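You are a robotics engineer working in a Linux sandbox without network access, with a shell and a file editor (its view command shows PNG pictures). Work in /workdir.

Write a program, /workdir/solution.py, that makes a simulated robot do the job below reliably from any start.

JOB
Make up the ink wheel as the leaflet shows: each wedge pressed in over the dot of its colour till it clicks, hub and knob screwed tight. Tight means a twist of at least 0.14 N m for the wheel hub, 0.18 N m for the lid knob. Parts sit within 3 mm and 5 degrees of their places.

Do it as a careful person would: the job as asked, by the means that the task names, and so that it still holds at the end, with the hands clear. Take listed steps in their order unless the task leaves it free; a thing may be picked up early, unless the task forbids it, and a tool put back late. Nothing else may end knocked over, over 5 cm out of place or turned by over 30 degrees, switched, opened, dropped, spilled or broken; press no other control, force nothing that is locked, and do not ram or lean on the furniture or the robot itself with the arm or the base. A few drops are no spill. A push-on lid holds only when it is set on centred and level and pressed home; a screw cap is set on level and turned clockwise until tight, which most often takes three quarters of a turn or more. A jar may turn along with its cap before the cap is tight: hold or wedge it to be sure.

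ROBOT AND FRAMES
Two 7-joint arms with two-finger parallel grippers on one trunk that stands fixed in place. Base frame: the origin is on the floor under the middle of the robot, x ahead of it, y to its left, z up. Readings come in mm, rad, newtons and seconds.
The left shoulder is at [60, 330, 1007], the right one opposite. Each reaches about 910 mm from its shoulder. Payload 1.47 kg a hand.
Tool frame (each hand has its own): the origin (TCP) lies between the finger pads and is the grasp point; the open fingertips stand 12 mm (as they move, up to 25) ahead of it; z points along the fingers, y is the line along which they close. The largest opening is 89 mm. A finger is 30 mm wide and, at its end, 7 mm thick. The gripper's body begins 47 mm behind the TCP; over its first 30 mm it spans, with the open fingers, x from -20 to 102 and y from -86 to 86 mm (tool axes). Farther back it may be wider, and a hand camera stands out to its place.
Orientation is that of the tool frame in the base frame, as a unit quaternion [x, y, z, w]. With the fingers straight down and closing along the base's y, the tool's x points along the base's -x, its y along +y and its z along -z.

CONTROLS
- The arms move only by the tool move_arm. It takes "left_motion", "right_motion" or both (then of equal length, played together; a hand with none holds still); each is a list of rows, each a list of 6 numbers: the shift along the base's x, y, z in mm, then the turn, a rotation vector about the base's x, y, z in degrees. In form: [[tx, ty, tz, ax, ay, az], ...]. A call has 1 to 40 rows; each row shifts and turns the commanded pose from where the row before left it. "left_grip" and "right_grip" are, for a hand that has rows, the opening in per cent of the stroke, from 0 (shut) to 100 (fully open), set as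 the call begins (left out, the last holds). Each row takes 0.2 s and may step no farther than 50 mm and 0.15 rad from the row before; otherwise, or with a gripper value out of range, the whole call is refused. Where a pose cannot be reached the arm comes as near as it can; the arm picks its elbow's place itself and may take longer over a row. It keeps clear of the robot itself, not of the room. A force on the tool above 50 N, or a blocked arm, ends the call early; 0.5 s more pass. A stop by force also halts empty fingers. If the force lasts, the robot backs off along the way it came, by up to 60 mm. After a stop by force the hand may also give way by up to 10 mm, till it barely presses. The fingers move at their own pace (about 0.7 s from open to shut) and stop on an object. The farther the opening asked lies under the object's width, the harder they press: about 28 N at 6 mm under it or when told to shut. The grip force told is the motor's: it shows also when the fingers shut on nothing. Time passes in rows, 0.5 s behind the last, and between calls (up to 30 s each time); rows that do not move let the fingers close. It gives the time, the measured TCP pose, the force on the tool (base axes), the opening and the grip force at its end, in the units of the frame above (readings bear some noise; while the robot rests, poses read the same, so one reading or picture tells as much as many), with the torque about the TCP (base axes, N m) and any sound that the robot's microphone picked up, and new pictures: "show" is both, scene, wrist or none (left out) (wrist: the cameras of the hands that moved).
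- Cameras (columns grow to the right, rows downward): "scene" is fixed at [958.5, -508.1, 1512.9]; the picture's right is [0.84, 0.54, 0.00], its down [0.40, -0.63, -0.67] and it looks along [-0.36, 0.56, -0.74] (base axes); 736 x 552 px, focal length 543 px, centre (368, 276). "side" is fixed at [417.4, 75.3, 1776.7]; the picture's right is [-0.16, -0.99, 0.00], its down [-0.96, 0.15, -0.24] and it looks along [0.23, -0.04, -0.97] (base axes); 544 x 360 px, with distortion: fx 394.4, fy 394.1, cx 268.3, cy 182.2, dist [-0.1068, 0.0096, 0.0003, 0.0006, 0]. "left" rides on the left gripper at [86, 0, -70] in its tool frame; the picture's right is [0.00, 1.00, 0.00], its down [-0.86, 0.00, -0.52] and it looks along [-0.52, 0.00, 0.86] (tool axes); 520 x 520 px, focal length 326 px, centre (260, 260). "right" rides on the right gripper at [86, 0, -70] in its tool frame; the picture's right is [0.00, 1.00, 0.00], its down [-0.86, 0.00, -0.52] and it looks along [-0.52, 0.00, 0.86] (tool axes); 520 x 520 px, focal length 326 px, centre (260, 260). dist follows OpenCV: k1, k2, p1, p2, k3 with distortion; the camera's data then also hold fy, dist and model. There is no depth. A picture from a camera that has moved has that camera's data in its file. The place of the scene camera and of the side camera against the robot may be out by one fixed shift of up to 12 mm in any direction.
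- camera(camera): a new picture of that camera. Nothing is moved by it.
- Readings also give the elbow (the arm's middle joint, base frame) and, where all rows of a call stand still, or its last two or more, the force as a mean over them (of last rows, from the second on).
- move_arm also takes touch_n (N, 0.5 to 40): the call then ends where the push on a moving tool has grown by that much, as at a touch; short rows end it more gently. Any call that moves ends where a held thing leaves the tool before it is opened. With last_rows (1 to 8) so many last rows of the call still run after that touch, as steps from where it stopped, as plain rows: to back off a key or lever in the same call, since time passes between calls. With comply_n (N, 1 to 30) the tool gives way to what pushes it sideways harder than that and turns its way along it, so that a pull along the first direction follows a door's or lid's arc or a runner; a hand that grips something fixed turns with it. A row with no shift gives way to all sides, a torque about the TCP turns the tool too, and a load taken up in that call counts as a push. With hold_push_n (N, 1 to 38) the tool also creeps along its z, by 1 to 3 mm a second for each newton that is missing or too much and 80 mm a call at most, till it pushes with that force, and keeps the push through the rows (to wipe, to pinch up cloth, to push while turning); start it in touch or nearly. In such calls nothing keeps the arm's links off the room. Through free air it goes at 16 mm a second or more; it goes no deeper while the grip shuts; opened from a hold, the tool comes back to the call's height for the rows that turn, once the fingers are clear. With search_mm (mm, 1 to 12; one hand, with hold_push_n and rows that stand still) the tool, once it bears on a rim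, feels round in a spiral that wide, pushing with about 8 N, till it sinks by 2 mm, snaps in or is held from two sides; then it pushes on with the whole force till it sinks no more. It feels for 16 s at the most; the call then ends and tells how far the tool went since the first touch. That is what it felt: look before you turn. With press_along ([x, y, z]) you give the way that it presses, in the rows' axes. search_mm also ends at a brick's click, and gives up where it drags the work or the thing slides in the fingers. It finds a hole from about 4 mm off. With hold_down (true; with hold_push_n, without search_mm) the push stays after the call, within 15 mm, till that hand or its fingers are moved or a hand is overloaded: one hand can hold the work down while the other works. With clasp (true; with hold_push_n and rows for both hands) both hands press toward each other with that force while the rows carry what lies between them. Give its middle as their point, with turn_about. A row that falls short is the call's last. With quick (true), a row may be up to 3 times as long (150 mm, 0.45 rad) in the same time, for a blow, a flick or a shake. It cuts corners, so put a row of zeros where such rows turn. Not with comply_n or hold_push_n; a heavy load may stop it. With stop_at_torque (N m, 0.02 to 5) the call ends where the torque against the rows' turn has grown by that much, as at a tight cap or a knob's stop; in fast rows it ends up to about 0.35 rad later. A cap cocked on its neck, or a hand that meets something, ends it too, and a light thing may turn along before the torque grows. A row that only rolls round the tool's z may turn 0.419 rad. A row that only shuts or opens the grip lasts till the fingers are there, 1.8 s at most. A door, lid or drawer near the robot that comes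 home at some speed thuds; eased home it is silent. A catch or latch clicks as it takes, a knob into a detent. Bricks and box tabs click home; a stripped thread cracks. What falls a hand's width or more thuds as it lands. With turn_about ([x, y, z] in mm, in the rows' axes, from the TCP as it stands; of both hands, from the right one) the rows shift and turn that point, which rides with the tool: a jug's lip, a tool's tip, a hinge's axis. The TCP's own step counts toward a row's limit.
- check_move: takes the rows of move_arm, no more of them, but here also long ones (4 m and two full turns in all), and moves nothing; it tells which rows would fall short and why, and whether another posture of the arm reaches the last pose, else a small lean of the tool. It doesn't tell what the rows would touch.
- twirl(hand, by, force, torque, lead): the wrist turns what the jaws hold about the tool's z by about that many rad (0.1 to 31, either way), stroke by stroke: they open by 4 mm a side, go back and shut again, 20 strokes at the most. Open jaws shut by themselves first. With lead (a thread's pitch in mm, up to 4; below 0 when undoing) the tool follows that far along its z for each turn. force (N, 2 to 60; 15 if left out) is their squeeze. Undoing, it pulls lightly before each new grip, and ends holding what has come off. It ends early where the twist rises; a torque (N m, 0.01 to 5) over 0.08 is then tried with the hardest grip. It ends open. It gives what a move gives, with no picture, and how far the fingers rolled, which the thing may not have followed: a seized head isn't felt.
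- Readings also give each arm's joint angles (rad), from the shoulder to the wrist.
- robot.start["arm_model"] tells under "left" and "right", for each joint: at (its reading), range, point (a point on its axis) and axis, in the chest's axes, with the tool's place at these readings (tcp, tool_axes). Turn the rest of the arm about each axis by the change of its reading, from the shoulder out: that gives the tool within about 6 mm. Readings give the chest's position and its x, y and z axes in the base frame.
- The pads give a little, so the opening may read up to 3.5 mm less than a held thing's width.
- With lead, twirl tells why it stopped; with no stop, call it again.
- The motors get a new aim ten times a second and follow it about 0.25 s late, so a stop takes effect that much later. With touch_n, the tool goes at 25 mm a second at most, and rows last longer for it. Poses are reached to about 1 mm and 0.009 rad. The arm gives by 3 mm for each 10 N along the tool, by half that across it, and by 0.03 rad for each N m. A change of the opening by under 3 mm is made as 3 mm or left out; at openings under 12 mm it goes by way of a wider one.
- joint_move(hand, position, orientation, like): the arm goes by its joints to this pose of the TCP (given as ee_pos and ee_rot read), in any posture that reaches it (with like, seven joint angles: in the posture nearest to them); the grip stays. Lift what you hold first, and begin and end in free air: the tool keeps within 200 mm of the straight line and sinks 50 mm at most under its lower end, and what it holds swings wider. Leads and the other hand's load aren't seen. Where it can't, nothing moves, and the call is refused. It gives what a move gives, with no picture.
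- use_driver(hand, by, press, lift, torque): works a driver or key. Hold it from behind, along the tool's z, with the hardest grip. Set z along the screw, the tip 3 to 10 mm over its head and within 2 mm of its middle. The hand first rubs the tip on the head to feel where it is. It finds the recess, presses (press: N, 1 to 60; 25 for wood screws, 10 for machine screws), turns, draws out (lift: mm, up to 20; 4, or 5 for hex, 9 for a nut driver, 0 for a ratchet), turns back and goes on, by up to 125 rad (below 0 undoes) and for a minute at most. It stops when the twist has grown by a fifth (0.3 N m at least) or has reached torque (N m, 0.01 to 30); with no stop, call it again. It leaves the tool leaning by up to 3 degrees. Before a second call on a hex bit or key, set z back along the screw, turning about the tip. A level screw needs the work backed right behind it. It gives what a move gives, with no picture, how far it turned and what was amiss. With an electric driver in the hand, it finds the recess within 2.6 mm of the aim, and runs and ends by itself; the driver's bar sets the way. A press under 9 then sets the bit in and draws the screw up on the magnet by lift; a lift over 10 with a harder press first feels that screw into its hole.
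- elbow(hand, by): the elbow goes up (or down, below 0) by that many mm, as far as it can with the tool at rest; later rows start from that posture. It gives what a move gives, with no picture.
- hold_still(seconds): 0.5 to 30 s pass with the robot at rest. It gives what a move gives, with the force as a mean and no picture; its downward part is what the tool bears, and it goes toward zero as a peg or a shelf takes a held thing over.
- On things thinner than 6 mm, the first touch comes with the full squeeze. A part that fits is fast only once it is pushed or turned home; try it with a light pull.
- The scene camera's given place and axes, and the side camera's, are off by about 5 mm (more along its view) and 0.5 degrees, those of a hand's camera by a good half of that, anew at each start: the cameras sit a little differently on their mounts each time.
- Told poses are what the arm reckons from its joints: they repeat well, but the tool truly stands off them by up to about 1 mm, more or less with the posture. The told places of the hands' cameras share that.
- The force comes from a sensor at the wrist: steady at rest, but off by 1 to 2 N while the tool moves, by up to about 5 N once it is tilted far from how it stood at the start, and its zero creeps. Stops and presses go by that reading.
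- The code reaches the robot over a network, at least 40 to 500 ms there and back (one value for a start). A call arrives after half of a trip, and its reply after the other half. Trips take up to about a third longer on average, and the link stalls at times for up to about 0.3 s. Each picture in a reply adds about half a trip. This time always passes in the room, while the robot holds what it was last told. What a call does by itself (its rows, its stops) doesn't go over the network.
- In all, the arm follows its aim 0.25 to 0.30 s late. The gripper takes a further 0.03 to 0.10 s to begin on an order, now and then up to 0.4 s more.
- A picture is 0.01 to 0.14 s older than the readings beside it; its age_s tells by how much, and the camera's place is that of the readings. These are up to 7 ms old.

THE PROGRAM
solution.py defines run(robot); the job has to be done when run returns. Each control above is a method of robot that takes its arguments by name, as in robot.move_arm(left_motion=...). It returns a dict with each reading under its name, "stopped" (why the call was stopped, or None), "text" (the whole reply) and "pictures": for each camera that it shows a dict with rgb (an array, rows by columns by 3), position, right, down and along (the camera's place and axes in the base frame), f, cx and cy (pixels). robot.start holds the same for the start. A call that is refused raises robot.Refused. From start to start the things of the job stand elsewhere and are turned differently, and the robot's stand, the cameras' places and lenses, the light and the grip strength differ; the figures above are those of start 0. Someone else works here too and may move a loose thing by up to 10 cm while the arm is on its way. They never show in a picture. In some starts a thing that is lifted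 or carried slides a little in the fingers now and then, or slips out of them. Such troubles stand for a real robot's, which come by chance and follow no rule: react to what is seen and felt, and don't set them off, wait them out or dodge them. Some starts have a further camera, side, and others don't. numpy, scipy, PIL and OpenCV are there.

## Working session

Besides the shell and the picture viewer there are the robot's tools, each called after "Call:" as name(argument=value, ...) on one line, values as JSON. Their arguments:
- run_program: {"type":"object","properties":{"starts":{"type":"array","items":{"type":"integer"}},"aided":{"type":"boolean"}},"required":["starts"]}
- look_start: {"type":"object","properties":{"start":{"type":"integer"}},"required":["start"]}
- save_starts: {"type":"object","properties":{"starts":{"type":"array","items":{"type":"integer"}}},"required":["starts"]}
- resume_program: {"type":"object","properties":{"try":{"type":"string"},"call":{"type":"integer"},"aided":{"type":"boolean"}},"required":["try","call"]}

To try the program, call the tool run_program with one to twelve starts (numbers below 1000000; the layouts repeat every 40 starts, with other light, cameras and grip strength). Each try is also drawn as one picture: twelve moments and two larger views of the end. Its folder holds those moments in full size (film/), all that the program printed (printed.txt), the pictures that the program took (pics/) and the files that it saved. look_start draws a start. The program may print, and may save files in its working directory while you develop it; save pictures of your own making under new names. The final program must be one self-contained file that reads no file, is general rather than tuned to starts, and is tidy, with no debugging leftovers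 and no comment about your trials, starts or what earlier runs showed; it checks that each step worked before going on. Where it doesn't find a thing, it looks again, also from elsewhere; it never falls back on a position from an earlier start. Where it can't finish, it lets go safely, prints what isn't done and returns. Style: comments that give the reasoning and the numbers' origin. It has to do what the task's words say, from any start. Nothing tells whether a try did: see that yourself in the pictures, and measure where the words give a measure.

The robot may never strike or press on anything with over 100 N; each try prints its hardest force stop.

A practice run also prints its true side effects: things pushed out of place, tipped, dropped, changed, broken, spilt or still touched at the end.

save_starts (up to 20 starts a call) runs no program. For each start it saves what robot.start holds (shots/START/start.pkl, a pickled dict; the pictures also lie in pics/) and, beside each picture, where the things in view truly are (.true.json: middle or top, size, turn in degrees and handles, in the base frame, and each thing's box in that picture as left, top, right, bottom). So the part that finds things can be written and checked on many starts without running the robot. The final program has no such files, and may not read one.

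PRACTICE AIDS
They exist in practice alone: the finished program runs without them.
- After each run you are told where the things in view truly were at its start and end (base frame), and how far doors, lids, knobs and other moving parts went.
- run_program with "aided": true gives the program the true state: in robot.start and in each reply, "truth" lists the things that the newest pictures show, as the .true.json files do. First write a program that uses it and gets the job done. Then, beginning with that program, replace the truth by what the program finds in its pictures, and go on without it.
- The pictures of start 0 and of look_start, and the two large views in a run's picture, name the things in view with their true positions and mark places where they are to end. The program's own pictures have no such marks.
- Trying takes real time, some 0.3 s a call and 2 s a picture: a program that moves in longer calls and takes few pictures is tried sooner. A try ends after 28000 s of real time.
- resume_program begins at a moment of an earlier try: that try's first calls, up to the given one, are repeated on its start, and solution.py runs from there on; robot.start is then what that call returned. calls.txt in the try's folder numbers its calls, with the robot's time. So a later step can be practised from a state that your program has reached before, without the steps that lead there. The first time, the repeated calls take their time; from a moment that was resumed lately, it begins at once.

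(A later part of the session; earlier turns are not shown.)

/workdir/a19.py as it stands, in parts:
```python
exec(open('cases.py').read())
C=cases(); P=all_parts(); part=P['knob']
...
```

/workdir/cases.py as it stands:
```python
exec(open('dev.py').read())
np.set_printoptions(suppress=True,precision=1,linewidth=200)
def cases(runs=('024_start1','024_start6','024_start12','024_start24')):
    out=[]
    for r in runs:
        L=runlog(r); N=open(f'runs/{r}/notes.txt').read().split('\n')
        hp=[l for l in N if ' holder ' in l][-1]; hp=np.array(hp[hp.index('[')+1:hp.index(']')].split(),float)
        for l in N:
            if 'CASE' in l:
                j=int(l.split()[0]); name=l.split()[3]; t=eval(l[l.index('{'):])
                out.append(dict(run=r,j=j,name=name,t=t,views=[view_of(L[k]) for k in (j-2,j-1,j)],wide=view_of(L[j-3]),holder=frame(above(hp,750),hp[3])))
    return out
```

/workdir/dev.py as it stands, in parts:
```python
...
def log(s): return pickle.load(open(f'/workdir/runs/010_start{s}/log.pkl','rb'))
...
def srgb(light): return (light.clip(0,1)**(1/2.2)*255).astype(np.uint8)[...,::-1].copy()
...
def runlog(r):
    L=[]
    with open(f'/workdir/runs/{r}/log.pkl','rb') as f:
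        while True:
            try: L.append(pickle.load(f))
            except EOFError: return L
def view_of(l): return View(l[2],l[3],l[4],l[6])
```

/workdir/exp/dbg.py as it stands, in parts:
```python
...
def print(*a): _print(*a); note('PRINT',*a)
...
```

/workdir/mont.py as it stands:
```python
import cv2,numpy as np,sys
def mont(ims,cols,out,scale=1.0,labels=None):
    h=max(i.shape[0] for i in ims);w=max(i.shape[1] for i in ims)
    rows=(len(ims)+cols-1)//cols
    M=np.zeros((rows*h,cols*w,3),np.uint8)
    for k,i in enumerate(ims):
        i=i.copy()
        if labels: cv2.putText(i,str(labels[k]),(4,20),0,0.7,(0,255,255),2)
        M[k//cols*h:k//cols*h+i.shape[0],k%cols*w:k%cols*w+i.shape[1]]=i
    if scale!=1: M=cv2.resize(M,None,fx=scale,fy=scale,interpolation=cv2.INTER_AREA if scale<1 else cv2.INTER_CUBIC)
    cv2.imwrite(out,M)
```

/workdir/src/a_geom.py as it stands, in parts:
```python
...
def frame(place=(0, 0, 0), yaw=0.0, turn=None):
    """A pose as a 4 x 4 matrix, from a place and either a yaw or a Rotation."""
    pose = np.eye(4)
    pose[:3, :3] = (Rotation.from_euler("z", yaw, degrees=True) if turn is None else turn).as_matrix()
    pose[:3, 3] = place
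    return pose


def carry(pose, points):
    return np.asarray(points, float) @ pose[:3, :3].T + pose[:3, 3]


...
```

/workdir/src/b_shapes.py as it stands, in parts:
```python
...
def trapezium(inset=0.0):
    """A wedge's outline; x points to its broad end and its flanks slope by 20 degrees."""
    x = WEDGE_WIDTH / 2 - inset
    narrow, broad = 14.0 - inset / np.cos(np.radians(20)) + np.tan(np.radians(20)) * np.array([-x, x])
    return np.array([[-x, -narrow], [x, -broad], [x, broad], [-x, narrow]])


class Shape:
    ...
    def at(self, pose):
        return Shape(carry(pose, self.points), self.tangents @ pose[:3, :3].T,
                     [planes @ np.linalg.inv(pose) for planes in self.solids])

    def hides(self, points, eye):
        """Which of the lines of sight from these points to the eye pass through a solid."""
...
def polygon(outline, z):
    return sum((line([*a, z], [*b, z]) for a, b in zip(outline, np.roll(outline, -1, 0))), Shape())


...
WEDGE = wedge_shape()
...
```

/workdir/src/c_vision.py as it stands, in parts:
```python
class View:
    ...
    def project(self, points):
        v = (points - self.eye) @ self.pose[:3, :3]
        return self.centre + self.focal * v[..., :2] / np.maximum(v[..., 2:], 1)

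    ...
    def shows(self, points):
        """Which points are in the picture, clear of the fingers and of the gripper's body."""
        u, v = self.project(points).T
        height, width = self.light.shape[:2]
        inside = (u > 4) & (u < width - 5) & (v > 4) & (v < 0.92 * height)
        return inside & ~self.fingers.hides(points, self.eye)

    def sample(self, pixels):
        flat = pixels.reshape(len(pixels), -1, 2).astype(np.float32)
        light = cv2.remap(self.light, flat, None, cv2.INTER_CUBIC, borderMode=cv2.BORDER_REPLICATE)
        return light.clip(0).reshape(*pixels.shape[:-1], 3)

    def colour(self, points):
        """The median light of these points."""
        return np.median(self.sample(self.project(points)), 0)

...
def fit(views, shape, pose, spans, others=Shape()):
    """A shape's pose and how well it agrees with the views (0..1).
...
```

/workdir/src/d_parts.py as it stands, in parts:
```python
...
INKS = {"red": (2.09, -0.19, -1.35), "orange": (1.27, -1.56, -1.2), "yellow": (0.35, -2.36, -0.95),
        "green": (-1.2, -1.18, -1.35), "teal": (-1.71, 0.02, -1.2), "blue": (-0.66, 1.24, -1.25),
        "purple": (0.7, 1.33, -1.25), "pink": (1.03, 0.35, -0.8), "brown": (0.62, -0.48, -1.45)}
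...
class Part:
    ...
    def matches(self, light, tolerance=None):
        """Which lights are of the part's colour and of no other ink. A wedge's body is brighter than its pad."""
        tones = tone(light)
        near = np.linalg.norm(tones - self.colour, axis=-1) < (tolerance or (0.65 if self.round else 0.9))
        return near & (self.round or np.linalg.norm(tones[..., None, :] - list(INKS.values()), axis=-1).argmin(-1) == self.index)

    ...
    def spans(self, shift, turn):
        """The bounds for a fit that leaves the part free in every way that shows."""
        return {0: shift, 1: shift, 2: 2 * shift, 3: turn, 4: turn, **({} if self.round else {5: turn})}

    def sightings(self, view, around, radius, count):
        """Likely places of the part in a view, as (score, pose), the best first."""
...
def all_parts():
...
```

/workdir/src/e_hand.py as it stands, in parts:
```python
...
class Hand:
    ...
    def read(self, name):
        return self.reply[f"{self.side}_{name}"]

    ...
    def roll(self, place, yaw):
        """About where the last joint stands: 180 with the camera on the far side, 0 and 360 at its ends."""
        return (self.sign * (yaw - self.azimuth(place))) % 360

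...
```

```bash
cd /workdir && grep -nE "puzzle|rearrange|put down|landed|PRINT|lead" runs/025_start1/notes.txt | cut -c1-200
```

```text
28:12 t97 PRINT yellow wedge: DROPPED swing 50
33:18 t178 puzzle yellow wedge [626.2   39.96 756.96 -20.79] 35.56 749.24 0.37 TRUE tilt 36 off 4
35:20 t202 rearrange yellow wedge [546.66 122.87 753.  ] 38.00 0.00 (-110.56650611169994, array([ -2.11, -11.76,  -0.  ])) 58.71 16.53
38:20 t202 put down yellow wedge [ 546.66  122.87  755.   -110.  ] 0.00 (160.00000000000003, array([-12.31, -33.83,  -0.  ]))
39:20 t202 landed [ 0.82 -0.7   4.19]
67:28 t381 PRINT red wedge: DROPPED swing 50
72:34 t459 puzzle red wedge [565.27  37.35 768.41 128.59] 90.36 749.29 0.35 TRUE tilt 90 off 2
73:36 t492 rearrange red wedge [548.71 124.98 753.  ] 20.00 13.35 (12.39194101973141, array([-0.31, -0.25, -0.  ])) 16.73 25.75
78:36 t492 put down red wedge [541.52 127.6  767.21 160.  ] 40.00 (-110.00000000000003, array([-17.1 , -46.98,  -0.  ]))
79:36 t492 landed [ 1.16 -1.25 -1.43]
83:41 t571 puzzle red wedge [542.99 126.83 754.36 159.98] 0.62 754.07 0.43 TRUE tilt 0 off 1
107:47 t707 PRINT teal wedge: DROPPED swing 0
110:53 t755 puzzle teal wedge [626.13  -2.29 760.24  -7.91] 2.15 759.50 0.47 TRUE tilt 0 off 7
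111:55 t781 rearrange teal wedge [556.14 122.45 753.  ] 38.00 0.00 (-97.8913275041028, array([ 0.9 , -1.96,  0.  ])) 42.38 2.15
115:55 t781 put down teal wedge [556.14 122.45 755.   -20.  ] 0.00 (-109.99999999999997, array([-0.,  0.,  0.]))
116:55 t781 landed [ 0.1  -0.21 -0.09]
130:60 t883 PRINT green wedge: DROPPED swing 50
135:66 t952 puzzle green wedge [634.95 233.26 754.28 -83.49] 1.16 753.92 0.48 TRUE tilt 0 off 7
148:69 t1033 PRINT brown wedge: DROPPED swing 0
151:75 t1087 puzzle brown wedge [601.53   3.07 760.3   98.84] 16.20 753.94 0.43 TRUE tilt 16 off 6
152:77 t1119 rearrange brown wedge [632.21 114.93 753.  ] 38.00 0.00 (8.806845046243758, array([-2.1,  1.6,  0. ])) 14.93 2.64
155:77 t1119 put down brown wedge [ 632.21  114.93  755.   -110.  ] 0.00 (160.00000000000003, array([ -6.16, -16.91,  -0.  ]))
156:77 t1119 landed [-0.1   0.62 -0.25]
180:85 t1295 PRINT purple wedge: DROPPED swing 50
185:91 t1371 puzzle purple wedge [595.19 -32.9  777.43 -73.25] 95.09 762.67 0.15 TRUE tilt 0 off 43
187:92 t1402 lead purple wedge 0.13 [ 591.38   14.36  735.33 -107.47]
188:92 t1402 lead purple wedge 0.06 [610.93 -24.03 766.04 172.05]
189:92 t1402 lead purple wedge 0.00 [618.46   8.18 762.31  72.82]
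190:93 t1406 lead purple wedge 0.05 [ 590.46   30.61  754.94 -115.37]
191:93 t1406 lead purple wedge 0.05 [616.44  29.28 755.35  65.2 ]
192:93 t1406 lead purple wedge 0.00 [ 569.38   18.85  754.86 -102.82]
193:95 t1414 lead purple wedge 0.17 [588.15   5.85 751.38 111.5 ]
194:95 t1414 lead purple wedge 0.00 [615.64  14.58 743.14 -37.47]
195:95 t1414 lead purple wedge 0.00 [618.18   7.69 755.63  72.26]
196:96 t1417 lead purple wedge 0.14 [594.24  23.98 743.   -98.65]
197:96 t1417 lead purple wedge 0.07 [601.81 -22.88 754.15 178.86]
198:96 t1417 lead purple wedge 0.00 [566.92 -13.   759.33 153.18]
199:98 t1426 lead purple wedge 0.00 [618.83  19.35 755.94 -36.37]
200:98 t1426 lead purple wedge 0.00 [620.88  22.1  758.25 -36.51]
201:98 t1426 lead purple wedge 0.00 [647.96   2.46 760.64 -98.89]
202:99 t1431 lead purple wedge 0.28 [611.03 -36.83 757.38 174.85]
203:99 t1431 lead purple wedge 0.25 [ 592.12   19.19  759.39 -107.25]
204:99 t1431 lead purple wedge 0.14 [593.24   0.95 756.08 110.66]
206:104 t1456 puzzle purple wedge [612.97 -37.09 776.19  94.92] 95.65 761.25 0.15 TRUE tilt 0 off 43
208:109 t1500 puzzle purple wedge [596.78  13.64 770.52  62.78] 76.26 754.30 0.39 TRUE tilt 76 off 7
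209:111 t1530 rearrange purple wedge [607.76 117.13 753.  ] 20.00 20.85 (72.47605720458547, array([ 3.76, 13.23,  0.  ])) 33.97 46.60
213:111 t1530 put down purple wedge [ 600.76  120.24  765.79 -143.1 ] 40.00 (-114.0, array([-20.34, -45.68,  -0.  ]))
215:111 t1530 landed [ 0.02 -0.31 -1.22]
219:116 t1615 puzzle purple wedge [ 598.    123.03  754.4  -155.03] 2.88 753.12 0.46 TRUE tilt 0 off 7
222:116 t1615 PRINT purple wedge: it slipped out of the fingers
225:122 t1683 puzzle purple wedge [ 597.9   117.38  754.51 -160.62] 0.16 754.46 0.50 TRUE tilt 0 off 7
243:125 t1769 PRINT wheel hub: DROPPED swing 0
246:131 t1859 puzzle wheel hub [ 641.92 -138.36  758.47 -176.37] 22.31 749.93 0.75 TRUE tilt 22 off 12
247:133 t1876 rearrange wheel hub [ 639.8  -188.93  753.  ] 21.60 7.50 (93.75470053489833, array([-4.34,  0.71,  0.  ])) 49.60 11.90
252:133 t1876 put down wheel hub [ 639.8  -188.93  755.     30.  ] 0.00 (-30.00000000000001, array([ -9.  , -15.59,  -0.  ]))
253:133 t1876 landed [ 0.35 -0.92  3.58]
292:139 t2172 PRINT lid: DROPPED swing 0
295:145 t2234 puzzle lid [ 604.34 -191.9   757.5     7.98] 3.73 752.82 0.47 TRUE tilt 2 off 9
297:147 t2247 rearrange lid [ 602.21 -285.69  753.  ] 29.60 0.00 (89.0882562490492, array([-2.28, -0.18, -0.  ])) 49.93 2.29
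302:147 t2247 put down lid [ 602.21 -285.69  755.   -120.  ] 0.00 (179.99999999999997, array([-0., -6., -0.]))
303:147 t2247 landed [ 0.69  0.99 -0.51]
314:152 t2361 PRINT lid knob: DROPPED swing 60
320:158 t2433 puzzle lid knob [566.13 -65.78 755.82  31.99] 3.32 755.03 0.17 TRUE tilt 180 off 39
321:159 t2448 lead lid knob 0.48 [571.74 -76.45 779.45   0.  ]
323:164 t2472 puzzle lid knob [ 580.96  -84.86  769.81 -135.86] 11.44 767.12 0.18 TRUE tilt 180 off 25
324:164 t2472 lead lid knob 0.41 [571.83 -76.45 780.25   0.  ]
327:169 t2505 puzzle lid knob [581.93 -81.6  754.19  80.32] 16.15 750.41 0.15 TRUE tilt 180 off 40
328:169 t2505 lead lid knob 0.34 [442.2  -92.84 757.6    0.  ]
329:170 t2520 lead lid knob 0.46 [568.78 -66.33 776.37   0.  ]
334:175 t2554 puzzle lid knob [ 579.65  -82.08  780.58 -128.51] 26.57 774.50 0.20 TRUE tilt 180 off 14
335:175 t2554 lead lid knob 0.45 [568.71 -66.06 775.96   0.  ]
337:180 t2589 puzzle lid knob [ 580.22  -82.26  780.71 -121.63] 28.66 774.20 0.18 TRUE tilt 180 off 14
338:180 t2589 lead lid knob 0.28 [ 443.08 -216.82  756.31    0.  ]
339:181 t2602 lead lid knob 0.41 [ 396.74 -282.77  743.46    0.  ]
351:186 t2666 puzzle lid knob [ 386.95 -291.46  784.22  -91.68] 61.13 772.33 0.16 TRUE tilt 180 off 281
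352:186 t2666 lead lid knob 0.29 [ 367.94 -256.72  744.48    0.  ]
353:186 t2666 lead lid knob 0.28 [ 444.48 -208.42  763.52    0.  ]
354:187 t2676 lead lid knob 0.63 [571.78 -77.11 789.27   0.  ]
358:192 t2709 puzzle lid knob [572.45 -77.82 778.64   7.43] 4.24 777.64 0.26 TRUE tilt 180 off 14
359:192 t2709 lead lid knob 0.55 [569.7  -78.13 781.64   0.  ]
361:197 t2739 puzzle lid knob [573.87 -80.95 779.37 169.56] 13.66 776.16 0.19 TRUE tilt 180 off 14
362:197 t2739 lead lid knob 0.19 [440.17 -62.3  754.17   0.  ]
363:198 t2754 lead lid knob 0.53 [573.6 -76.4 783.7   0. ]
367:203 t2790 puzzle lid knob [ 574.97  -78.01  793.49 -116.72] 149.87 774.30 0.18 TRUE tilt 180 off 12
368:203 t2790 lead lid knob 0.50 [573.74 -76.48 778.06   0.  ]
370:208 t2822 puzzle lid knob [579.18 -75.43 783.41 -43.53] 47.23 773.46 0.17 TRUE tilt 180 off 12
371:208 t2822 lead lid knob 0.27 [ 440.6  -101.89  753.74    0.  ]
372:209 t2835 lead lid knob 0.35 [ 429.25 -360.11  756.92    0.  ]
384:214 t2894 puzzle lid knob [ 385.11 -299.07  773.63   89.93] 78.66 760.30 0.21 TRUE tilt 180 off 296
385:214 t2894 lead lid knob 0.28 [ 441.92 -361.31  756.77    0.  ]
386:214 t2894 lead lid knob 0.07 [ 467.91 -640.    750.26    0.  ]
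387:215 t2905 lead lid knob 0.73 [567.22 -72.59 782.4    0.  ]
389:220 t2928 puzzle lid knob [577.58 -81.51 779.88  68.4 ] 20.44 775.13 0.19 TRUE tilt 180 off 14
390:220 t2928 lead lid knob 0.57 [565.51 -71.63 779.42   0.  ]
393:225 t2963 puzzle lid knob [ 575.02  -79.78  779.3  -114.49] 11.86 776.51 0.23 TRUE tilt 180 off 14
394:225 t2963 lead lid knob 0.00 [662.05 -34.8  763.33   0.  ]
395:226 t2977 lead lid knob 0.36 [443.82 130.61 761.6    0.  ]
400:231 t3011 puzzle lid knob [401.47  57.65 763.43 -89.18] 75.17 750.29 0.17 TRUE tilt 180 off 216
401:231 t3011 lead lid knob 0.31 [437.86  68.5  750.41   0.  ]
402:231 t3011 lead lid knob 0.25 [444.89  42.47 747.85   0.  ]
404:236 t3037 puzzle lid knob [425.35 -53.48 771.36 -94.57] 122.07 752.25 0.14 TRUE tilt 180 off 158
406:241 t3064 puzzle lid knob [427.56  61.22 768.82  89.13] 121.91 749.71 0.19 TRUE tilt 180 off 207
416:246 t3120 puzzle lid knob [ 366.22 -290.16  764.63  -90.24] 48.20 754.50 0.18 TRUE tilt 180 off 302
428:251 t3197 puzzle lid knob [ 423.15 -239.43  767.22  -91.75] 59.91 755.46 0.15 TRUE tilt 180 off 219
440:256 t3262 puzzle lid knob [ 448.38 -341.95  767.68  -87.42] 92.76 753.41 0.19 TRUE tilt 180 off 297
444:261 t3300 puzzle lid knob [437.16  36.8  786.59 -87.98] 122.02 767.48 0.17 TRUE tilt 180 off 182
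446:266 t3330 puzzle lid knob [439.9  -19.12 780.74 -89.69] 118.55 761.96 0.18 TRUE tilt 180 off 152
451:272 t3376 puzzle lid knob [567.5  -70.61 779.29 135.38] 85.59 765.74 0.19 TRUE tilt 180 off 22
452:273 t3390 lead lid knob 0.40 [571.14 -76.38 776.59   0.  ]
454:278 t3415 puzzle lid knob [571.73 -77.16 778.73  32.15] 4.61 777.63 0.24 TRUE tilt 180 off 14
455:278 t3415 lead lid knob 0.40 [571.31 -76.35 776.99   0.  ]
457:283 t3449 puzzle lid knob [571.75 -77.61 778.98  24.06] 5.30 777.73 0.24 TRUE tilt 180 off 14
458:283 t3449 lead lid knob 0.34 [443.   -92.94 761.19   0.  ]
460:284 t3466 lead lid knob 0.66 [570.12 -69.54 781.94   0.  ]
464:289 t3496 puzzle lid knob [573.3  -77.88 779.05   7.93] 4.26 778.04 0.25 TRUE tilt 180 off 14
465:289 t3496 lead lid knob 0.56 [569.12 -67.36 778.37   0.  ]
468:294 t3528 puzzle lid knob [ 575.49  -79.97  779.7  -121.8 ] 13.29 776.58 0.21 TRUE tilt 180 off 13
469:294 t3528 lead lid knob 0.27 [ 442.59 -216.76  756.22    0.  ]
470:295 t3542 lead lid knob 0.37 [ 443.88 -210.9   763.47    0.  ]
482:300 t3607 puzzle lid knob [ 424.62 -237.78  773.76   90.1 ] 77.08 760.51 0.18 TRUE tilt 180 off 216
483:300 t3607 lead lid knob 0.31 [ 396.88 -283.63  745.4     0.  ]
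484:300 t3607 lead lid knob 0.29 [ 368.96 -257.78  749.62    0.  ]
485:301 t3617 lead lid knob 0.56 [570.53 -77.71 783.54   0.  ]
488:306 t3647 puzzle lid knob [572.35 -77.98 778.89 175.8 ] 4.84 777.75 0.26 TRUE tilt 180 off 14
489:306 t3647 lead lid knob 0.55 [569.97 -77.92 781.55   0.  ]
491:311 t3677 puzzle lid knob [ 581.65  -85.4   769.5  -135.72] 13.52 766.33 0.15 TRUE tilt 180 off 26
492:311 t3677 lead lid knob 0.26 [449.19 -61.36 768.81   0.  ]
493:312 t3691 lead lid knob 0.56 [573.23 -76.53 787.65   0.  ]
497:317 t3724 puzzle lid knob [579.36 -82.68 780.54  59.33] 26.20 774.55 0.17 TRUE tilt 180 off 14
498:317 t3724 lead lid knob 0.54 [573.28 -76.55 783.84   0.  ]
500:322 t3754 puzzle lid knob [ 592.62  -91.2   769.7  -105.75] 89.74 756.10 0.18 TRUE tilt 180 off 35
501:322 t3754 lead lid knob 0.25 [ 442.1  -104.02  760.73    0.  ]
502:323 t3767 lead lid knob 0.31 [ 432.17 -362.23  758.59    0.  ]
503:323 t3767 lead lid knob 0.25 [ 444.55 -367.75  761.68    0.  ]
504:323 t3767 lead lid knob 0.12 [ 437.98 -388.63  749.42    0.  ]
505:324 t3772 lead lid knob 0.50 [563.4  -70.21 775.35   0.  ]
508:329 t3803 puzzle lid knob [578.17 -74.89 783.33 -35.53] 47.07 773.40 0.17 TRUE tilt 180 off 12
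509:329 t3803 lead lid knob 0.05 [665.42 -38.77 748.64   0.  ]
510:329 t3803 lead lid knob 0.00 [ 838.58 -149.24  758.22    0.  ]
511:330 t3814 lead lid knob 0.46 [442.61 131.11 759.42   0.  ]
513:335 t3837 puzzle lid knob [410.4  102.74 761.58 -91.25] 75.85 748.39 0.23 TRUE tilt 180 off 241
514:335 t3837 lead lid knob 0.30 [448.39  47.44 755.61   0.  ]
515:335 t3837 lead lid knob 0.28 [438.75  69.9  751.92   0.  ]
518:340 t3870 puzzle lid knob [431.58 -99.56 770.65  89.8 ] 103.26 754.14 0.17 TRUE tilt 180 off 152
528:345 t3926 puzzle lid knob [ 444.31 -316.09  766.78  -88.47] 112.58 748.76 0.25 TRUE tilt 180 off 276
540:350 t3992 puzzle lid knob [ 379.15 -306.41  762.22 -144.71] 7.65 760.41 0.15 TRUE tilt 180 off 301
544:355 t4030 puzzle lid knob [424.18  61.33 777.28 -89.5 ] 60.07 765.49 0.25 TRUE tilt 180 off 200
554:360 t4088 puzzle lid knob [ 358.97 -285.11  773.85  -58.82] 60.36 762.03 0.20 TRUE tilt 180 off 305
566:365 t4154 puzzle lid knob [ 420.67 -247.58  763.22   79.82] 38.83 754.69 0.14 TRUE tilt 180 off 229
570:370 t4191 puzzle lid knob [423.45 -24.44 777.53 -89.75] 59.47 765.82 0.19 TRUE tilt 180 off 155
571:371 t4199 PRINT Stopped: the lid knob is not to be seen. Not done: put on the lid knob, tighten the lid knob
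```

```bash
cd /workdir && cat > a21.py <<'E'
exec(open('dev.py').read())
np.set_printoptions(suppress=True,precision=2,linewidth=200)
P=all_parts()
def crop(v,c,half=55,k=3,gain=1.5):
    im=cv2.resize(srgb(v.light*gain),None,fx=k,fy=k,interpolation=cv2.INTER_CUBIC)
    c=((v.project(np.array(c,float))+.5)*k).astype(int); h=half*k
    im=cv2.copyMakeBorder(im,h,h,h,h,0); c=np.clip(c,0,520*k); return im[c[1]:c[1]+2*h,c[0]:c[0]+2*h]
L=runlog('025_start17'); rows=[]
for j,c in ((52,[719.9,99.8,760]),(59,[657.4,-7,765]),(24,[662.6,92.9,760]),(36,[693.5,133.9,760])):
    rows.append(np.hstack([crop(view_of(L[k]),c) for k in range(j-4,j+1)]))
cv2.imwrite('v/inv.png',np.vstack(rows))
E
python3 a21.py
```

```text
(no output)
```

View /workdir/v/inv.png

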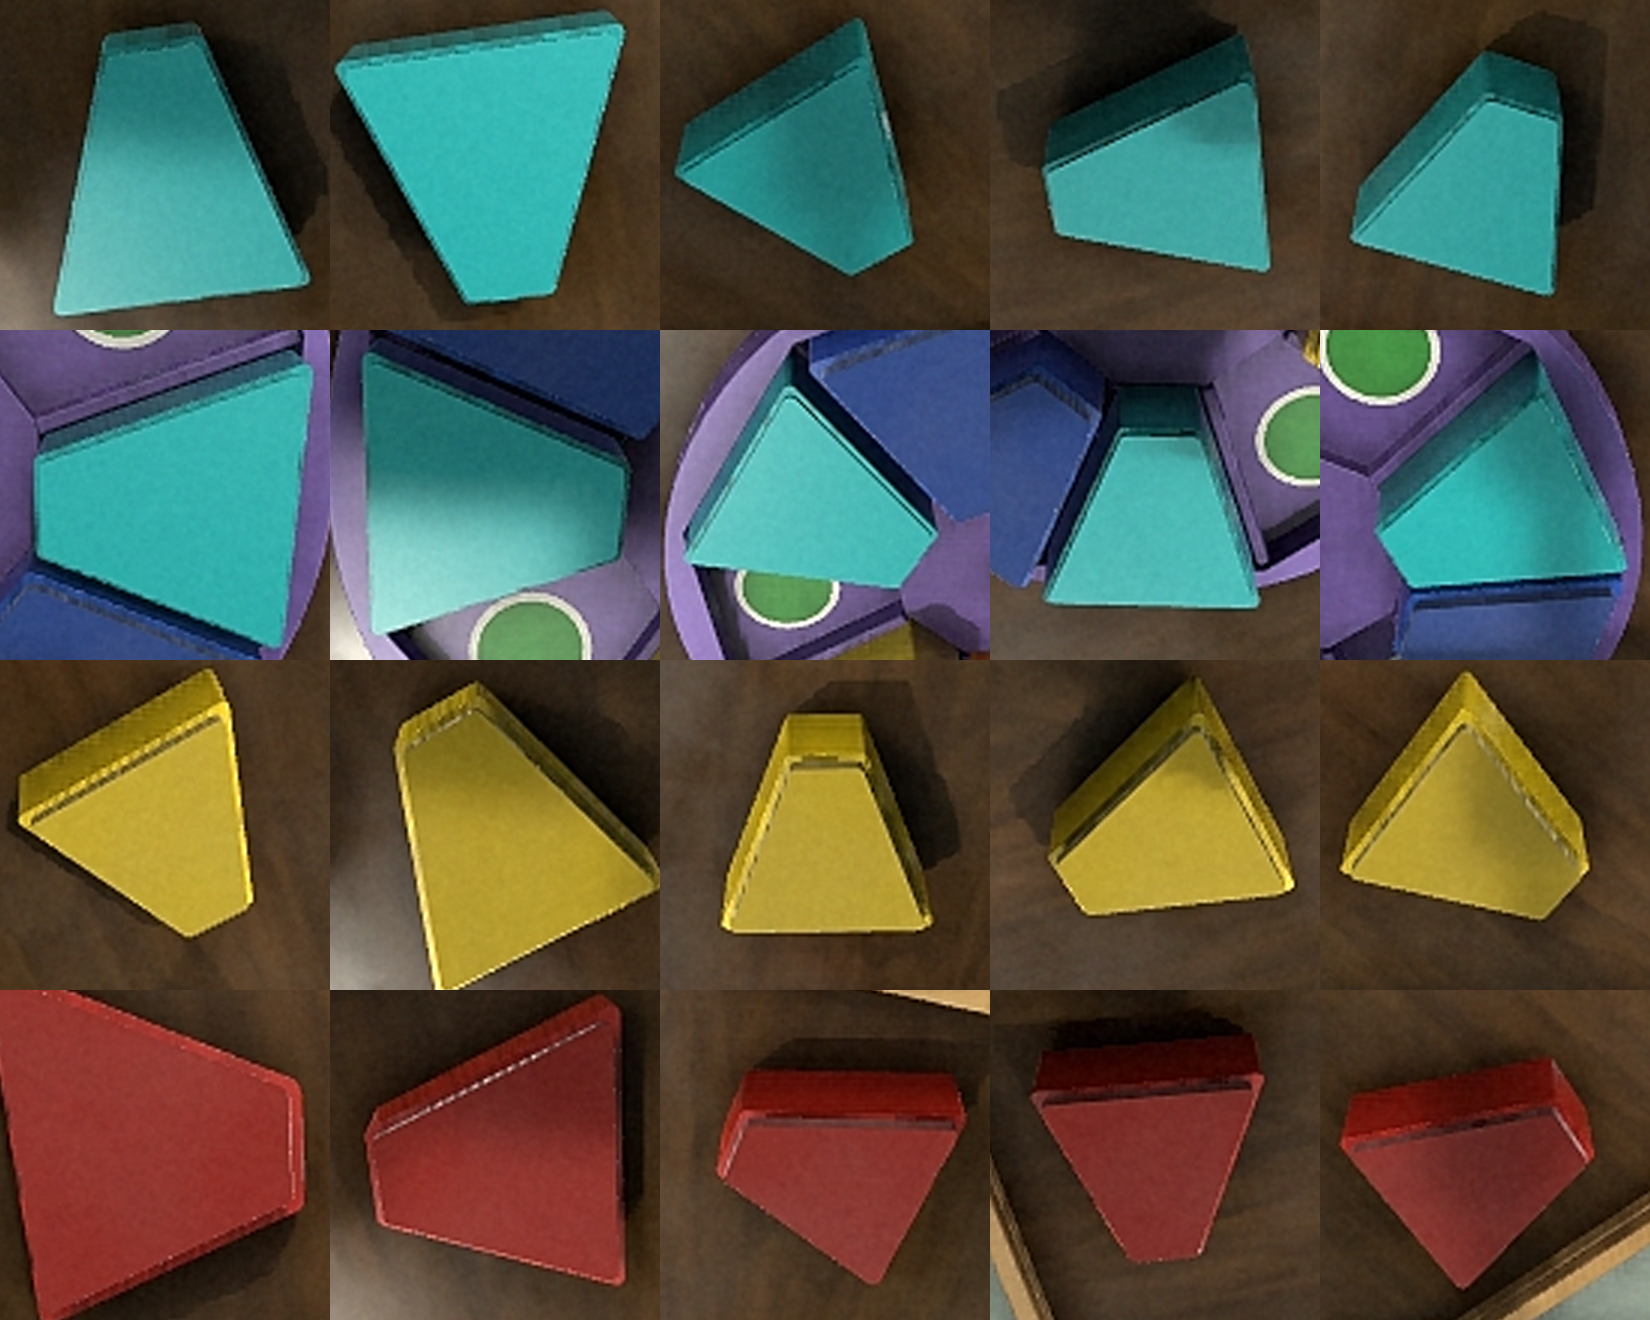

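```bash
cd /workdir && cat > a22.py <<'E'
exec(open('dev.py').read())
import re
np.set_printoptions(suppress=True,precision=2,linewidth=200)
P=all_parts()
def side_points(z):
    return polygon(trapezium(-0.3),z).points
def feats(part,V,pose):
    top=[];side=[];band=[]
    for v in V:
        f=carry(pose,part.face); t=np.log(v.colour(f).mean()); top.append(t)
        pts=np.r_[side_points(6),side_points(9),side_points(12)]
        w=carry(pose,pts); ok=~WEDGE.at(pose).hides(w,v.eye)&v.shows(w)
        l=v.sample(v.project(w[ok])); m=part.matches(l,1.2)
        side.append(np.log(np.median(l[m].mean(-1))) if m.sum()>10 else np.nan)
    return np.array(top),np.array(side)
for r in ('025_start17','025_start1'):
    L=runlog(r)
    for l in open(f'runs/{r}/notes.txt'):
        m=re.match(r'(\d+) t\d+ (puzzle|inspect) (\w+) wedge \[(.*?)\] (\S+) (.*)',l)
        if not m or float(m[5])>5: continue
        j=int(m[1]); part=P[m[3]]; p=np.array(m[4].split(),float); pose=frame(p[:3],p[3])
        V=[view_of(L[k]) for k in range(j-(4 if m[2]=='puzzle' else 1),j+1)]
        if m[2]=='inspect' and float(m[6].split()[0])<0.45: continue
        t,s=feats(part,V,pose)
        print(r,j,m[2],m[3],'top',t,'max-ink %.2f'%(t.max()-part.colour[2]/0.4),'side',s,'diff %.2f'%(np.nanmean(t[2:])-np.nanmean(s[2:])) if len(t)>2 else '',m[6])
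E
python3 a22.py 2>&1 | grep -v Warn
```

```text
025_start17 18 inspect yellow top [-1.65 -1.56] max-ink 0.82 side [-1.76 -1.96]  0.55 0.54
025_start17 21 inspect yellow top [-1.52 -1.72] max-ink 0.86 side [-2.56 -3.24]  0.77 0.77
025_start17 24 puzzle yellow top [-1.52 -1.72 -1.64 -1.59 -1.81] max-ink 0.86 side [-2.55 -3.08 -1.82 -3.43 -2.5 ] diff 0.90 749.41 0.57 TRUE tilt 0 off 4
025_start17 27 inspect orange top [-2.65 -2.81] max-ink 0.35 side [  nan -2.56]  0.67 0.67
025_start17 30 inspect red top [-3.26 -2.95] max-ink 0.42 side [-2.8  nan]  0.72 0.72
025_start17 33 inspect red top [-2.55 -2.68] max-ink 0.83 side [-2.34 -3.37]  0.64 0.64
025_start17 36 puzzle red top [-2.55 -2.67 -2.63 -2.87 -3.04] max-ink 0.82 side [-2.27 -3.38 -3.62 -5.09 -3.7 ] diff 1.29 749.42 0.52 TRUE tilt 0 off 2
025_start17 41 inspect blue top [-2.63 -3.03] max-ink 0.50 side [-2.68 -3.2 ]  0.64 0.64
025_start17 44 inspect teal top [-3.05 -2.77] max-ink 0.23 side [-2.7  -2.55]  0.59 0.59
025_start17 49 inspect teal top [-1.6  -1.51] max-ink 1.49 side [-4.22 -2.85]  0.62 0.00
025_start17 52 puzzle teal top [-1.6  -1.51 -2.42 -1.74 -1.79] max-ink 1.49 side [-3.81 -2.85 -3.6  -4.68 -3.03] diff 1.79 750.31 0.45 TRUE tilt 180 off 7
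025_start17 56 inspect teal top [-1.6  -2.03] max-ink 1.40 side [-2.93   nan]  0.67 0.00
025_start17 59 puzzle teal top [-1.6  -2.04 -1.38 -1.45 -1.78] max-ink 1.62 side [-2.91   nan -2.35 -4.54 -3.16] diff 1.81 755.38 0.40 TRUE tilt 180 off 7
025_start17 64 inspect teal top [-1.87 -1.65] max-ink 1.35 side [nan nan]  0.70 0.00
025_start17 67 puzzle teal top [-1.89 -1.65 -1.78 -1.58 -1.46] max-ink 1.54 side [  nan   nan -3.08 -4.91 -2.76] diff 1.98 755.27 0.37 TRUE tilt 180 off 7
025_start17 70 inspect teal top [-2.14 -1.71] max-ink 1.29 side [  nan -3.04]  0.64 0.00
025_start17 73 puzzle teal top [-2.18 -1.71 -1.79 -1.39 -1.48] max-ink 1.61 side [  nan -2.97 -3.41 -4.66 -2.86] diff 2.09 754.95 0.41 TRUE tilt 180 off 8
025_start17 76 inspect teal top [-1.57 -2.35] max-ink 1.43 side [-2.9  nan]  0.60 0.00
025_start17 79 puzzle teal top [-1.56 -2.37 -1.42 -1.29 -1.93] max-ink 1.71 side [-2.92   nan -2.5  -3.2  -3.55] diff 1.54 755.19 0.38 TRUE tilt 180 off 7
025_start17 82 inspect teal top [-1.6  -1.96] max-ink 1.40 side [-3. nan]  0.64 0.00
025_start17 85 puzzle teal top [-1.6  -1.95 -1.56 -1.42 -1.72] max-ink 1.58 side [-2.96   nan -2.67 -4.78 -3.04] diff 1.93 754.59 0.35 TRUE tilt 180 off 7
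025_start17 88 inspect teal top [-1.58 -2.4 ] max-ink 1.42 side [-2.5  nan]  0.67 0.00
025_start17 91 puzzle teal top [-1.58 -2.42 -1.54 -1.53 -1.94] max-ink 1.47 side [-2.5    nan -2.74 -5.   -3.32] diff 2.02 755.36 0.39 TRUE tilt 180 off 7
025_start17 94 inspect teal top [-1.55 -2.3 ] max-ink 1.45 side [-2.47   nan]  0.68 0.00
025_start17 97 puzzle teal top [-1.55 -2.29 -1.48 -1.48 -1.96] max-ink 1.52 side [  nan   nan -2.79 -5.19 -3.31] diff 2.12 755.25 0.38 TRUE tilt 180 off 7
025_start1 12 inspect yellow top [-1.9  -1.91] max-ink 0.47 side [-1.86 -2.2 ]  0.51 0.51
025_start1 22 inspect yellow top [-1.85 -1.72] max-ink 0.66 side [-2.31   nan]  0.56 0.56
025_start1 25 inspect orange top [-2.43 -2.39] max-ink 0.61 side [nan nan]  0.61 0.61
025_start1 28 inspect red top [-2.82 -2.8 ] max-ink 0.58 side [nan nan]  0.57 0.57
025_start1 38 inspect red top [-2.81 -2.68] max-ink 0.69 side [nan nan]  0.61 0.61
025_start1 41 puzzle red top [-2.82 -2.68 -2.78 -2.47 -2.57] max-ink 0.91 side [  nan   nan -3.32 -4.15   nan] diff 1.13 754.07 0.43 TRUE tilt 0 off 1
025_start1 44 inspect blue top [-2.78 -2.8 ] max-ink 0.35 side [-2.97 -2.85]  0.56 0.56
025_start1 47 inspect teal top [-2.5  -2.63] max-ink 0.50 side [-2.64 -2.52]  0.56 0.56
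025_start1 50 inspect teal top [-3.06 -3.09] max-ink -0.06 side [-3.4 -2.7]  0.48 0.48
025_start1 53 puzzle teal top [-3.06 -3.09 -2.6  -2.42 -2.88] max-ink 0.58 side [-3.41 -2.72 -2.6  -3.92 -3.56] diff 0.72 759.50 0.47 TRUE tilt 0 off 7
025_start1 57 inspect teal top [-2.58 -2.29] max-ink 0.71 side [-2.37 -2.13]  0.48 0.48
025_start1 60 inspect green top [-3.31 -3.15] max-ink 0.22 side [-2.89 -2.7 ]  0.61 0.61
025_start1 63 inspect green top [-3.07 -3.27] max-ink 0.30 side [-2.43 -3.35]  0.61 0.61
025_start1 66 puzzle green top [-3.07 -3.26 -3.21 -3.21 -3.22] max-ink 0.31 side [-2.61 -3.21 -2.74 -4.37 -3.03] diff 0.17 753.92 0.48 TRUE tilt 0 off 7
025_start1 69 inspect brown top [-3.41 -3.37] max-ink 0.25 side [-3.12 -3.06]  0.56 0.56
025_start1 79 inspect brown top [-3.46 -3.41] max-ink 0.21 side [-3.06 -2.85]  0.48 0.48
025_start1 82 inspect pink top [-1.89 -1.83] max-ink 0.17 side [-2.24 -2.51]  0.60 0.60
025_start1 85 inspect purple top [-3.02 -2.78] max-ink 0.35 side [  nan -3.04]  0.55 0.55
025_start1 113 inspect purple top [-2.96 -2.74] max-ink 0.38 side [-2.46   nan]  0.51 0.51
025_start1 116 puzzle purple top [-2.97 -2.73 -2.84 -2.58 -2.49] max-ink 0.63 side [-2.51 -2.97 -2.77 -3.76 -2.56] diff 0.39 753.12 0.46 TRUE tilt 0 off 7
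025_start1 119 inspect purple top [-2.72 -2.57] max-ink 0.56 side [  nan -2.35]  0.60 0.60
025_start1 122 puzzle purple top [-2.72 -2.56 -2.72 -2.71 -2.72] max-ink 0.56 side [-2.17 -2.37 -2.83 -3.93 -2.81] diff 0.47 754.46 0.50 TRUE tilt 0 off 7
```

```bash
cd /workdir && cat > a23.py <<'E'
exec(open('cases.py').read())
import re
np.set_printoptions(suppress=True,precision=2,linewidth=200)
P=all_parts()
def ledge(part,V,pose):
    out=[]
    for v in V:
        n=polygon(trapezium(),0).points; 
        # same number of points for each inset
        def outl(inset,z):
            c=trapezium(inset); s=np.linspace(.15,.85,10)[:,None]
            return np.c_[np.concatenate([a+s*(b-a) for a,b in zip(c,np.roll(c,-1,0))]),np.full(40,z)]
        vivid=lambda pts: np.ptp(v.sample(v.project(carry(pose,pts))),axis=-1)
        rim=np.max([vivid(outl(i,z)) for i,z in ((1.2,20),(0.6,20),(0,20),(1.0,17),(0.5,17),(0,17),(0,15.5))],0)
        face=vivid(outl(3,20))
        ok=v.shows(carry(pose,outl(0,20)))
        out.append(np.log((rim+1e-4)/(face+1e-4))[ok])
    return out
def rep(tag,part,V,pose):
    o=ledge(part,V,pose); a=np.concatenate(o)
    print(tag,'all q50 %.2f q75 %.2f q90 %.2f'%tuple(np.percentile(a,[50,75,90])),'per view q75',np.array([np.percentile(x,75) for x in o]))
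for r in ('025_start17','025_start1'):
    L=runlog(r)
    for l in open(f'runs/{r}/notes.txt'):
        m=re.match(r'(\d+) t\d+ (puzzle|inspect) (\w+) wedge \[(.*?)\] (\S+) (.*)',l)
        if not m or float(m[5])>5: continue
        j=int(m[1]); part=P[m[3]]; p=np.array(m[4].split(),float); pose=frame(p[:3],p[3])
        V=[view_of(L[k]) for k in range(j-(4 if m[2]=='puzzle' else 1),j+1)]
        if m[2]=='inspect' and float(m[6].split()[0])<0.45: continue
        pose,_=fit(V,WEDGE,pose,part.spans(1,2))
        rep(f'{r} {j} {m[2]} {m[3]} {m[6][-18:]}',part,V,pose)
C=cases()
for i,c in enumerate(C):
    if i==15 or c['name'] not in INKS or 20<c['t']['tilt']<160: continue
    name={0:'teal',19:'teal',29:'teal',24:'blue',31:'orange',21:'green'}.get(i,c['name']); part=P[name]; V=c['views']
    ctr=np.array(c['t']['centre'])
    S=part.sightings(V[0],ctr+[5,-5,0],45,2)
    pose,a=fit(V,WEDGE,S[0][1],part.spans(2.5,8))
    rep(f"case {i} {name} tilt {c['t']['tilt']} agr {a:.2f}",part,V,pose)
E
python3 a23.py 2>&1 | grep -v Warn
```

```text
025_start17 18 inspect yellow 0.55 0.54 all q50 0.09 q75 0.35 q90 0.48 per view q75 [0.36 0.34]
025_start17 21 inspect yellow 0.77 0.77 all q50 0.20 q75 0.50 q90 0.67 per view q75 [0.36 0.54]
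025_start17 24 puzzle yellow  TRUE tilt 0 off 4 all q50 0.10 q75 0.36 q90 0.57 per view q75 [0.35 0.51 0.23 0.18 0.45]
025_start17 27 inspect orange 0.67 0.67 all q50 0.09 q75 0.31 q90 0.45 per view q75 [0.24 0.34]
025_start17 30 inspect red 0.72 0.72 all q50 0.21 q75 0.36 q90 0.46 per view q75 [0.41 0.3 ]
025_start17 33 inspect red 0.64 0.64 all q50 0.20 q75 0.38 q90 0.58 per view q75 [0.35 0.4 ]
025_start17 36 puzzle red  TRUE tilt 0 off 2 all q50 0.06 q75 0.31 q90 0.55 per view q75 [0.31 0.39 0.18 0.18 0.48]
025_start17 41 inspect blue 0.64 0.64 all q50 -0.02 q75 0.13 q90 0.27 per view q75 [0.25 0.06]
025_start17 44 inspect teal 0.59 0.59 all q50 0.16 q75 0.37 q90 0.51 per view q75 [0.31 0.45]
025_start17 49 inspect teal 0.62 0.00 all q50 0.02 q75 0.06 q90 0.07 per view q75 [0.04 0.06]
025_start17 52 puzzle teal RUE tilt 180 off 7 all q50 0.03 q75 0.07 q90 0.12 per view q75 [0.06 0.06 0.12 0.03 0.05]
025_start17 56 inspect teal 0.67 0.00 all q50 0.01 q75 0.04 q90 0.08 per view q75 [0.05 0.03]
025_start17 59 puzzle teal RUE tilt 180 off 7 all q50 0.01 q75 0.04 q90 0.08 per view q75 [0.05 0.03 0.01 0.05 0.06]
025_start17 64 inspect teal 0.70 0.00 all q50 0.01 q75 0.04 q90 0.05 per view q75 [0.02 0.04]
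025_start17 67 puzzle teal RUE tilt 180 off 7 all q50 0.01 q75 0.06 q90 0.11 per view q75 [0.03 0.06 0.07 0.03 0.05]
025_start17 70 inspect teal 0.64 0.00 all q50 0.01 q75 0.06 q90 0.09 per view q75 [0.03 0.08]
025_start17 73 puzzle teal RUE tilt 180 off 8 all q50 0.01 q75 0.04 q90 0.08 per view q75 [0.03 0.05 0.06 0.01 0.04]
025_start17 76 inspect teal 0.60 0.00 all q50 0.01 q75 0.05 q90 0.10 per view q75 [0.04 0.05]
025_start17 79 puzzle teal RUE tilt 180 off 7 all q50 0.01 q75 0.04 q90 0.09 per view q75 [0.04 0.05 0.04 0.02 0.07]
025_start17 82 inspect teal 0.64 0.00 all q50 0.00 q75 0.04 q90 0.07 per view q75 [0.05 0.03]
025_start17 85 puzzle teal RUE tilt 180 off 7 all q50 0.00 q75 0.03 q90 0.08 per view q75 [0.06 0.03 0.03 0.02 0.04]
025_start17 88 inspect teal 0.67 0.00 all q50 0.01 q75 0.04 q90 0.08 per view q75 [0.03 0.05]
025_start17 91 puzzle teal RUE tilt 180 off 7 all q50 0.02 q75 0.05 q90 0.08 per view q75 [0.04 0.06 0.05 0.02 0.06]
025_start17 94 inspect teal 0.68 0.00 all q50 0.00 q75 0.04 q90 0.06 per view q75 [0.06 0.02]
025_start17 97 puzzle teal RUE tilt 180 off 7 all q50 0.01 q75 0.04 q90 0.08 per view q75 [0.04 0.05 0.05 0.02 0.05]
025_start1 12 inspect yellow 0.51 0.51 all q50 0.02 q75 0.18 q90 0.32 per view q75 [0.18 0.19]
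025_start1 22 inspect yellow 0.56 0.56 all q50 -0.03 q75 0.04 q90 0.26 per view q75 [0.1  0.01]
025_start1 25 inspect orange 0.61 0.61 all q50 -0.01 q75 0.12 q90 0.19 per view q75 [0.15 0.07]
025_start1 28 inspect red 0.57 0.57 all q50 -0.06 q75 0.09 q90 0.14 per view q75 [0.04 0.1 ]
025_start1 38 inspect red 0.61 0.61 all q50 -0.15 q75 -0.09 q90 0.07 per view q75 [-0.11 -0.06]
025_start1 41 puzzle red  TRUE tilt 0 off 1 all q50 -0.12 q75 0.03 q90 0.25 per view q75 [-0.1  -0.06  0.23  0.01  0.13]
025_start1 44 inspect blue 0.56 0.56 all q50 -0.10 q75 0.02 q90 0.19 per view q75 [0.04 0.01]
025_start1 47 inspect teal 0.56 0.56 all q50 -0.02 q75 0.18 q90 0.30 per view q75 [0.03 0.27]
025_start1 50 inspect teal 0.48 0.48 all q50 0.09 q75 0.24 q90 0.40 per view q75 [0.24 0.24]
025_start1 53 puzzle teal  TRUE tilt 0 off 7 all q50 0.04 q75 0.26 q90 0.43 per view q75 [0.24 0.33 0.29 0.   0.47]
025_start1 57 inspect teal 0.48 0.48 all q50 0.02 q75 0.18 q90 0.29 per view q75 [0.27 0.13]
025_start1 60 inspect green 0.61 0.61 all q50 -0.01 q75 0.18 q90 0.40 per view q75 [0.13 0.27]
025_start1 63 inspect green 0.61 0.61 all q50 -0.02 q75 0.19 q90 0.57 per view q75 [0.34 0.18]
025_start1 66 puzzle green  TRUE tilt 0 off 7 all q50 -0.00 q75 0.15 q90 0.67 per view q75 [0.35 0.2  0.36 0.03 0.25]
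025_start1 69 inspect brown 0.56 0.56 all q50 -0.11 q75 -0.00 q90 0.11 per view q75 [-0.03  0.03]
025_start1 79 inspect brown 0.48 0.48 all q50 -0.12 q75 0.03 q90 0.09 per view q75 [ 0.08 -0.04]
025_start1 82 inspect pink 0.60 0.60 all q50 -0.09 q75 0.06 q90 0.19 per view q75 [ 0.11 -0.01]
025_start1 85 inspect purple 0.55 0.55 all q50 -0.11 q75 0.00 q90 0.11 per view q75 [-0.02  0.02]
025_start1 113 inspect purple 0.51 0.51 all q50 -0.12 q75 0.01 q90 0.17 per view q75 [ 0.02 -0.02]
025_start1 116 puzzle purple  TRUE tilt 0 off 7 all q50 -0.09 q75 0.02 q90 0.28 per view q75 [-0.04 -0.02  0.15 -0.01  0.1 ]
025_start1 119 inspect purple 0.60 0.60 all q50 -0.09 q75 0.05 q90 0.28 per view q75 [0.05 0.03]
025_start1 122 puzzle purple  TRUE tilt 0 off 7 all q50 -0.07 q75 0.02 q90 0.31 per view q75 [ 0.04  0.02  0.11 -0.03  0.15]
case 0 teal tilt 0 agr 0.54 all q50 -0.04 q75 0.04 q90 0.17 per view q75 [ 0.01  0.12 -0.02]
case 2 red tilt 0 agr 0.57 all q50 -0.06 q75 0.04 q90 0.14 per view q75 [ 0.02  0.1  -0.02]
case 4 teal tilt 16 agr 0.24 all q50 0.12 q75 0.51 q90 1.16 per view q75 [0.53 0.6  0.28]
case 5 pink tilt 163 agr 0.47 all q50 -0.03 q75 0.00 q90 0.03 per view q75 [ 0.02 -0.02 -0.  ]
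case 8 yellow tilt 0 agr 0.56 all q50 -0.02 q75 0.09 q90 0.24 per view q75 [0.01 0.16 0.09]
case 9 orange tilt 0 agr 0.67 all q50 -0.03 q75 0.13 q90 0.38 per view q75 [ 0.33  0.12 -0.02]
case 10 red tilt 10 agr 0.59 all q50 -0.02 q75 0.04 q90 0.14 per view q75 [0.02 0.03 0.08]
case 11 green tilt 180 agr 0.62 all q50 -0.03 q75 0.00 q90 0.03 per view q75 [-0.01  0.01 -0.01]
case 14 purple tilt 8 agr 0.58 all q50 0.08 q75 0.28 q90 0.55 per view q75 [0.77 0.34 0.09]
case 17 yellow tilt 0 agr 0.72 all q50 0.07 q75 0.23 q90 0.38 per view q75 [0.19 0.17 0.28]
case 18 orange tilt 0 agr 0.66 all q50 0.03 q75 0.31 q90 0.52 per view q75 [0.41 0.2  0.25]
case 19 teal tilt 0 agr 0.59 all q50 -0.04 q75 0.07 q90 0.35 per view q75 [ 0.3   0.28 -0.05]
case 20 blue tilt 0 agr 0.23 all q50 0.02 q75 0.07 q90 0.37 per view q75 [0.06 0.07 0.08]
case 21 green tilt 0 agr 0.60 all q50 0.00 q75 0.18 q90 0.41 per view q75 [0.14 0.4  0.03]
case 22 green tilt 0 agr 0.61 all q50 0.05 q75 0.23 q90 0.39 per view q75 [0.26 0.24 0.2 ]
case 23 brown tilt 0 agr 0.61 all q50 -0.09 q75 0.02 q90 0.18 per view q75 [0.01 0.06 0.01]
case 28 yellow tilt 0 agr 0.57 all q50 0.03 q75 0.31 q90 0.45 per view q75 [0.38 0.28 0.11]
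case 29 teal tilt 0 agr 0.60 all q50 -0.07 q75 0.06 q90 0.26 per view q75 [ 0.16  0.17 -0.08]
case 31 orange tilt 180 agr 0.54 all q50 -0.01 q75 0.01 q90 0.03 per view q75 [ 0.01 -0.    0.03]
case 32 teal tilt 19 agr 0.45 all q50 0.00 q75 0.16 q90 0.50 per view q75 [0.29 0.17 0.03]
case 34 brown tilt 180 agr 0.58 all q50 -0.02 q75 0.01 q90 0.03 per view q75 [0.   0.01 0.02]
```

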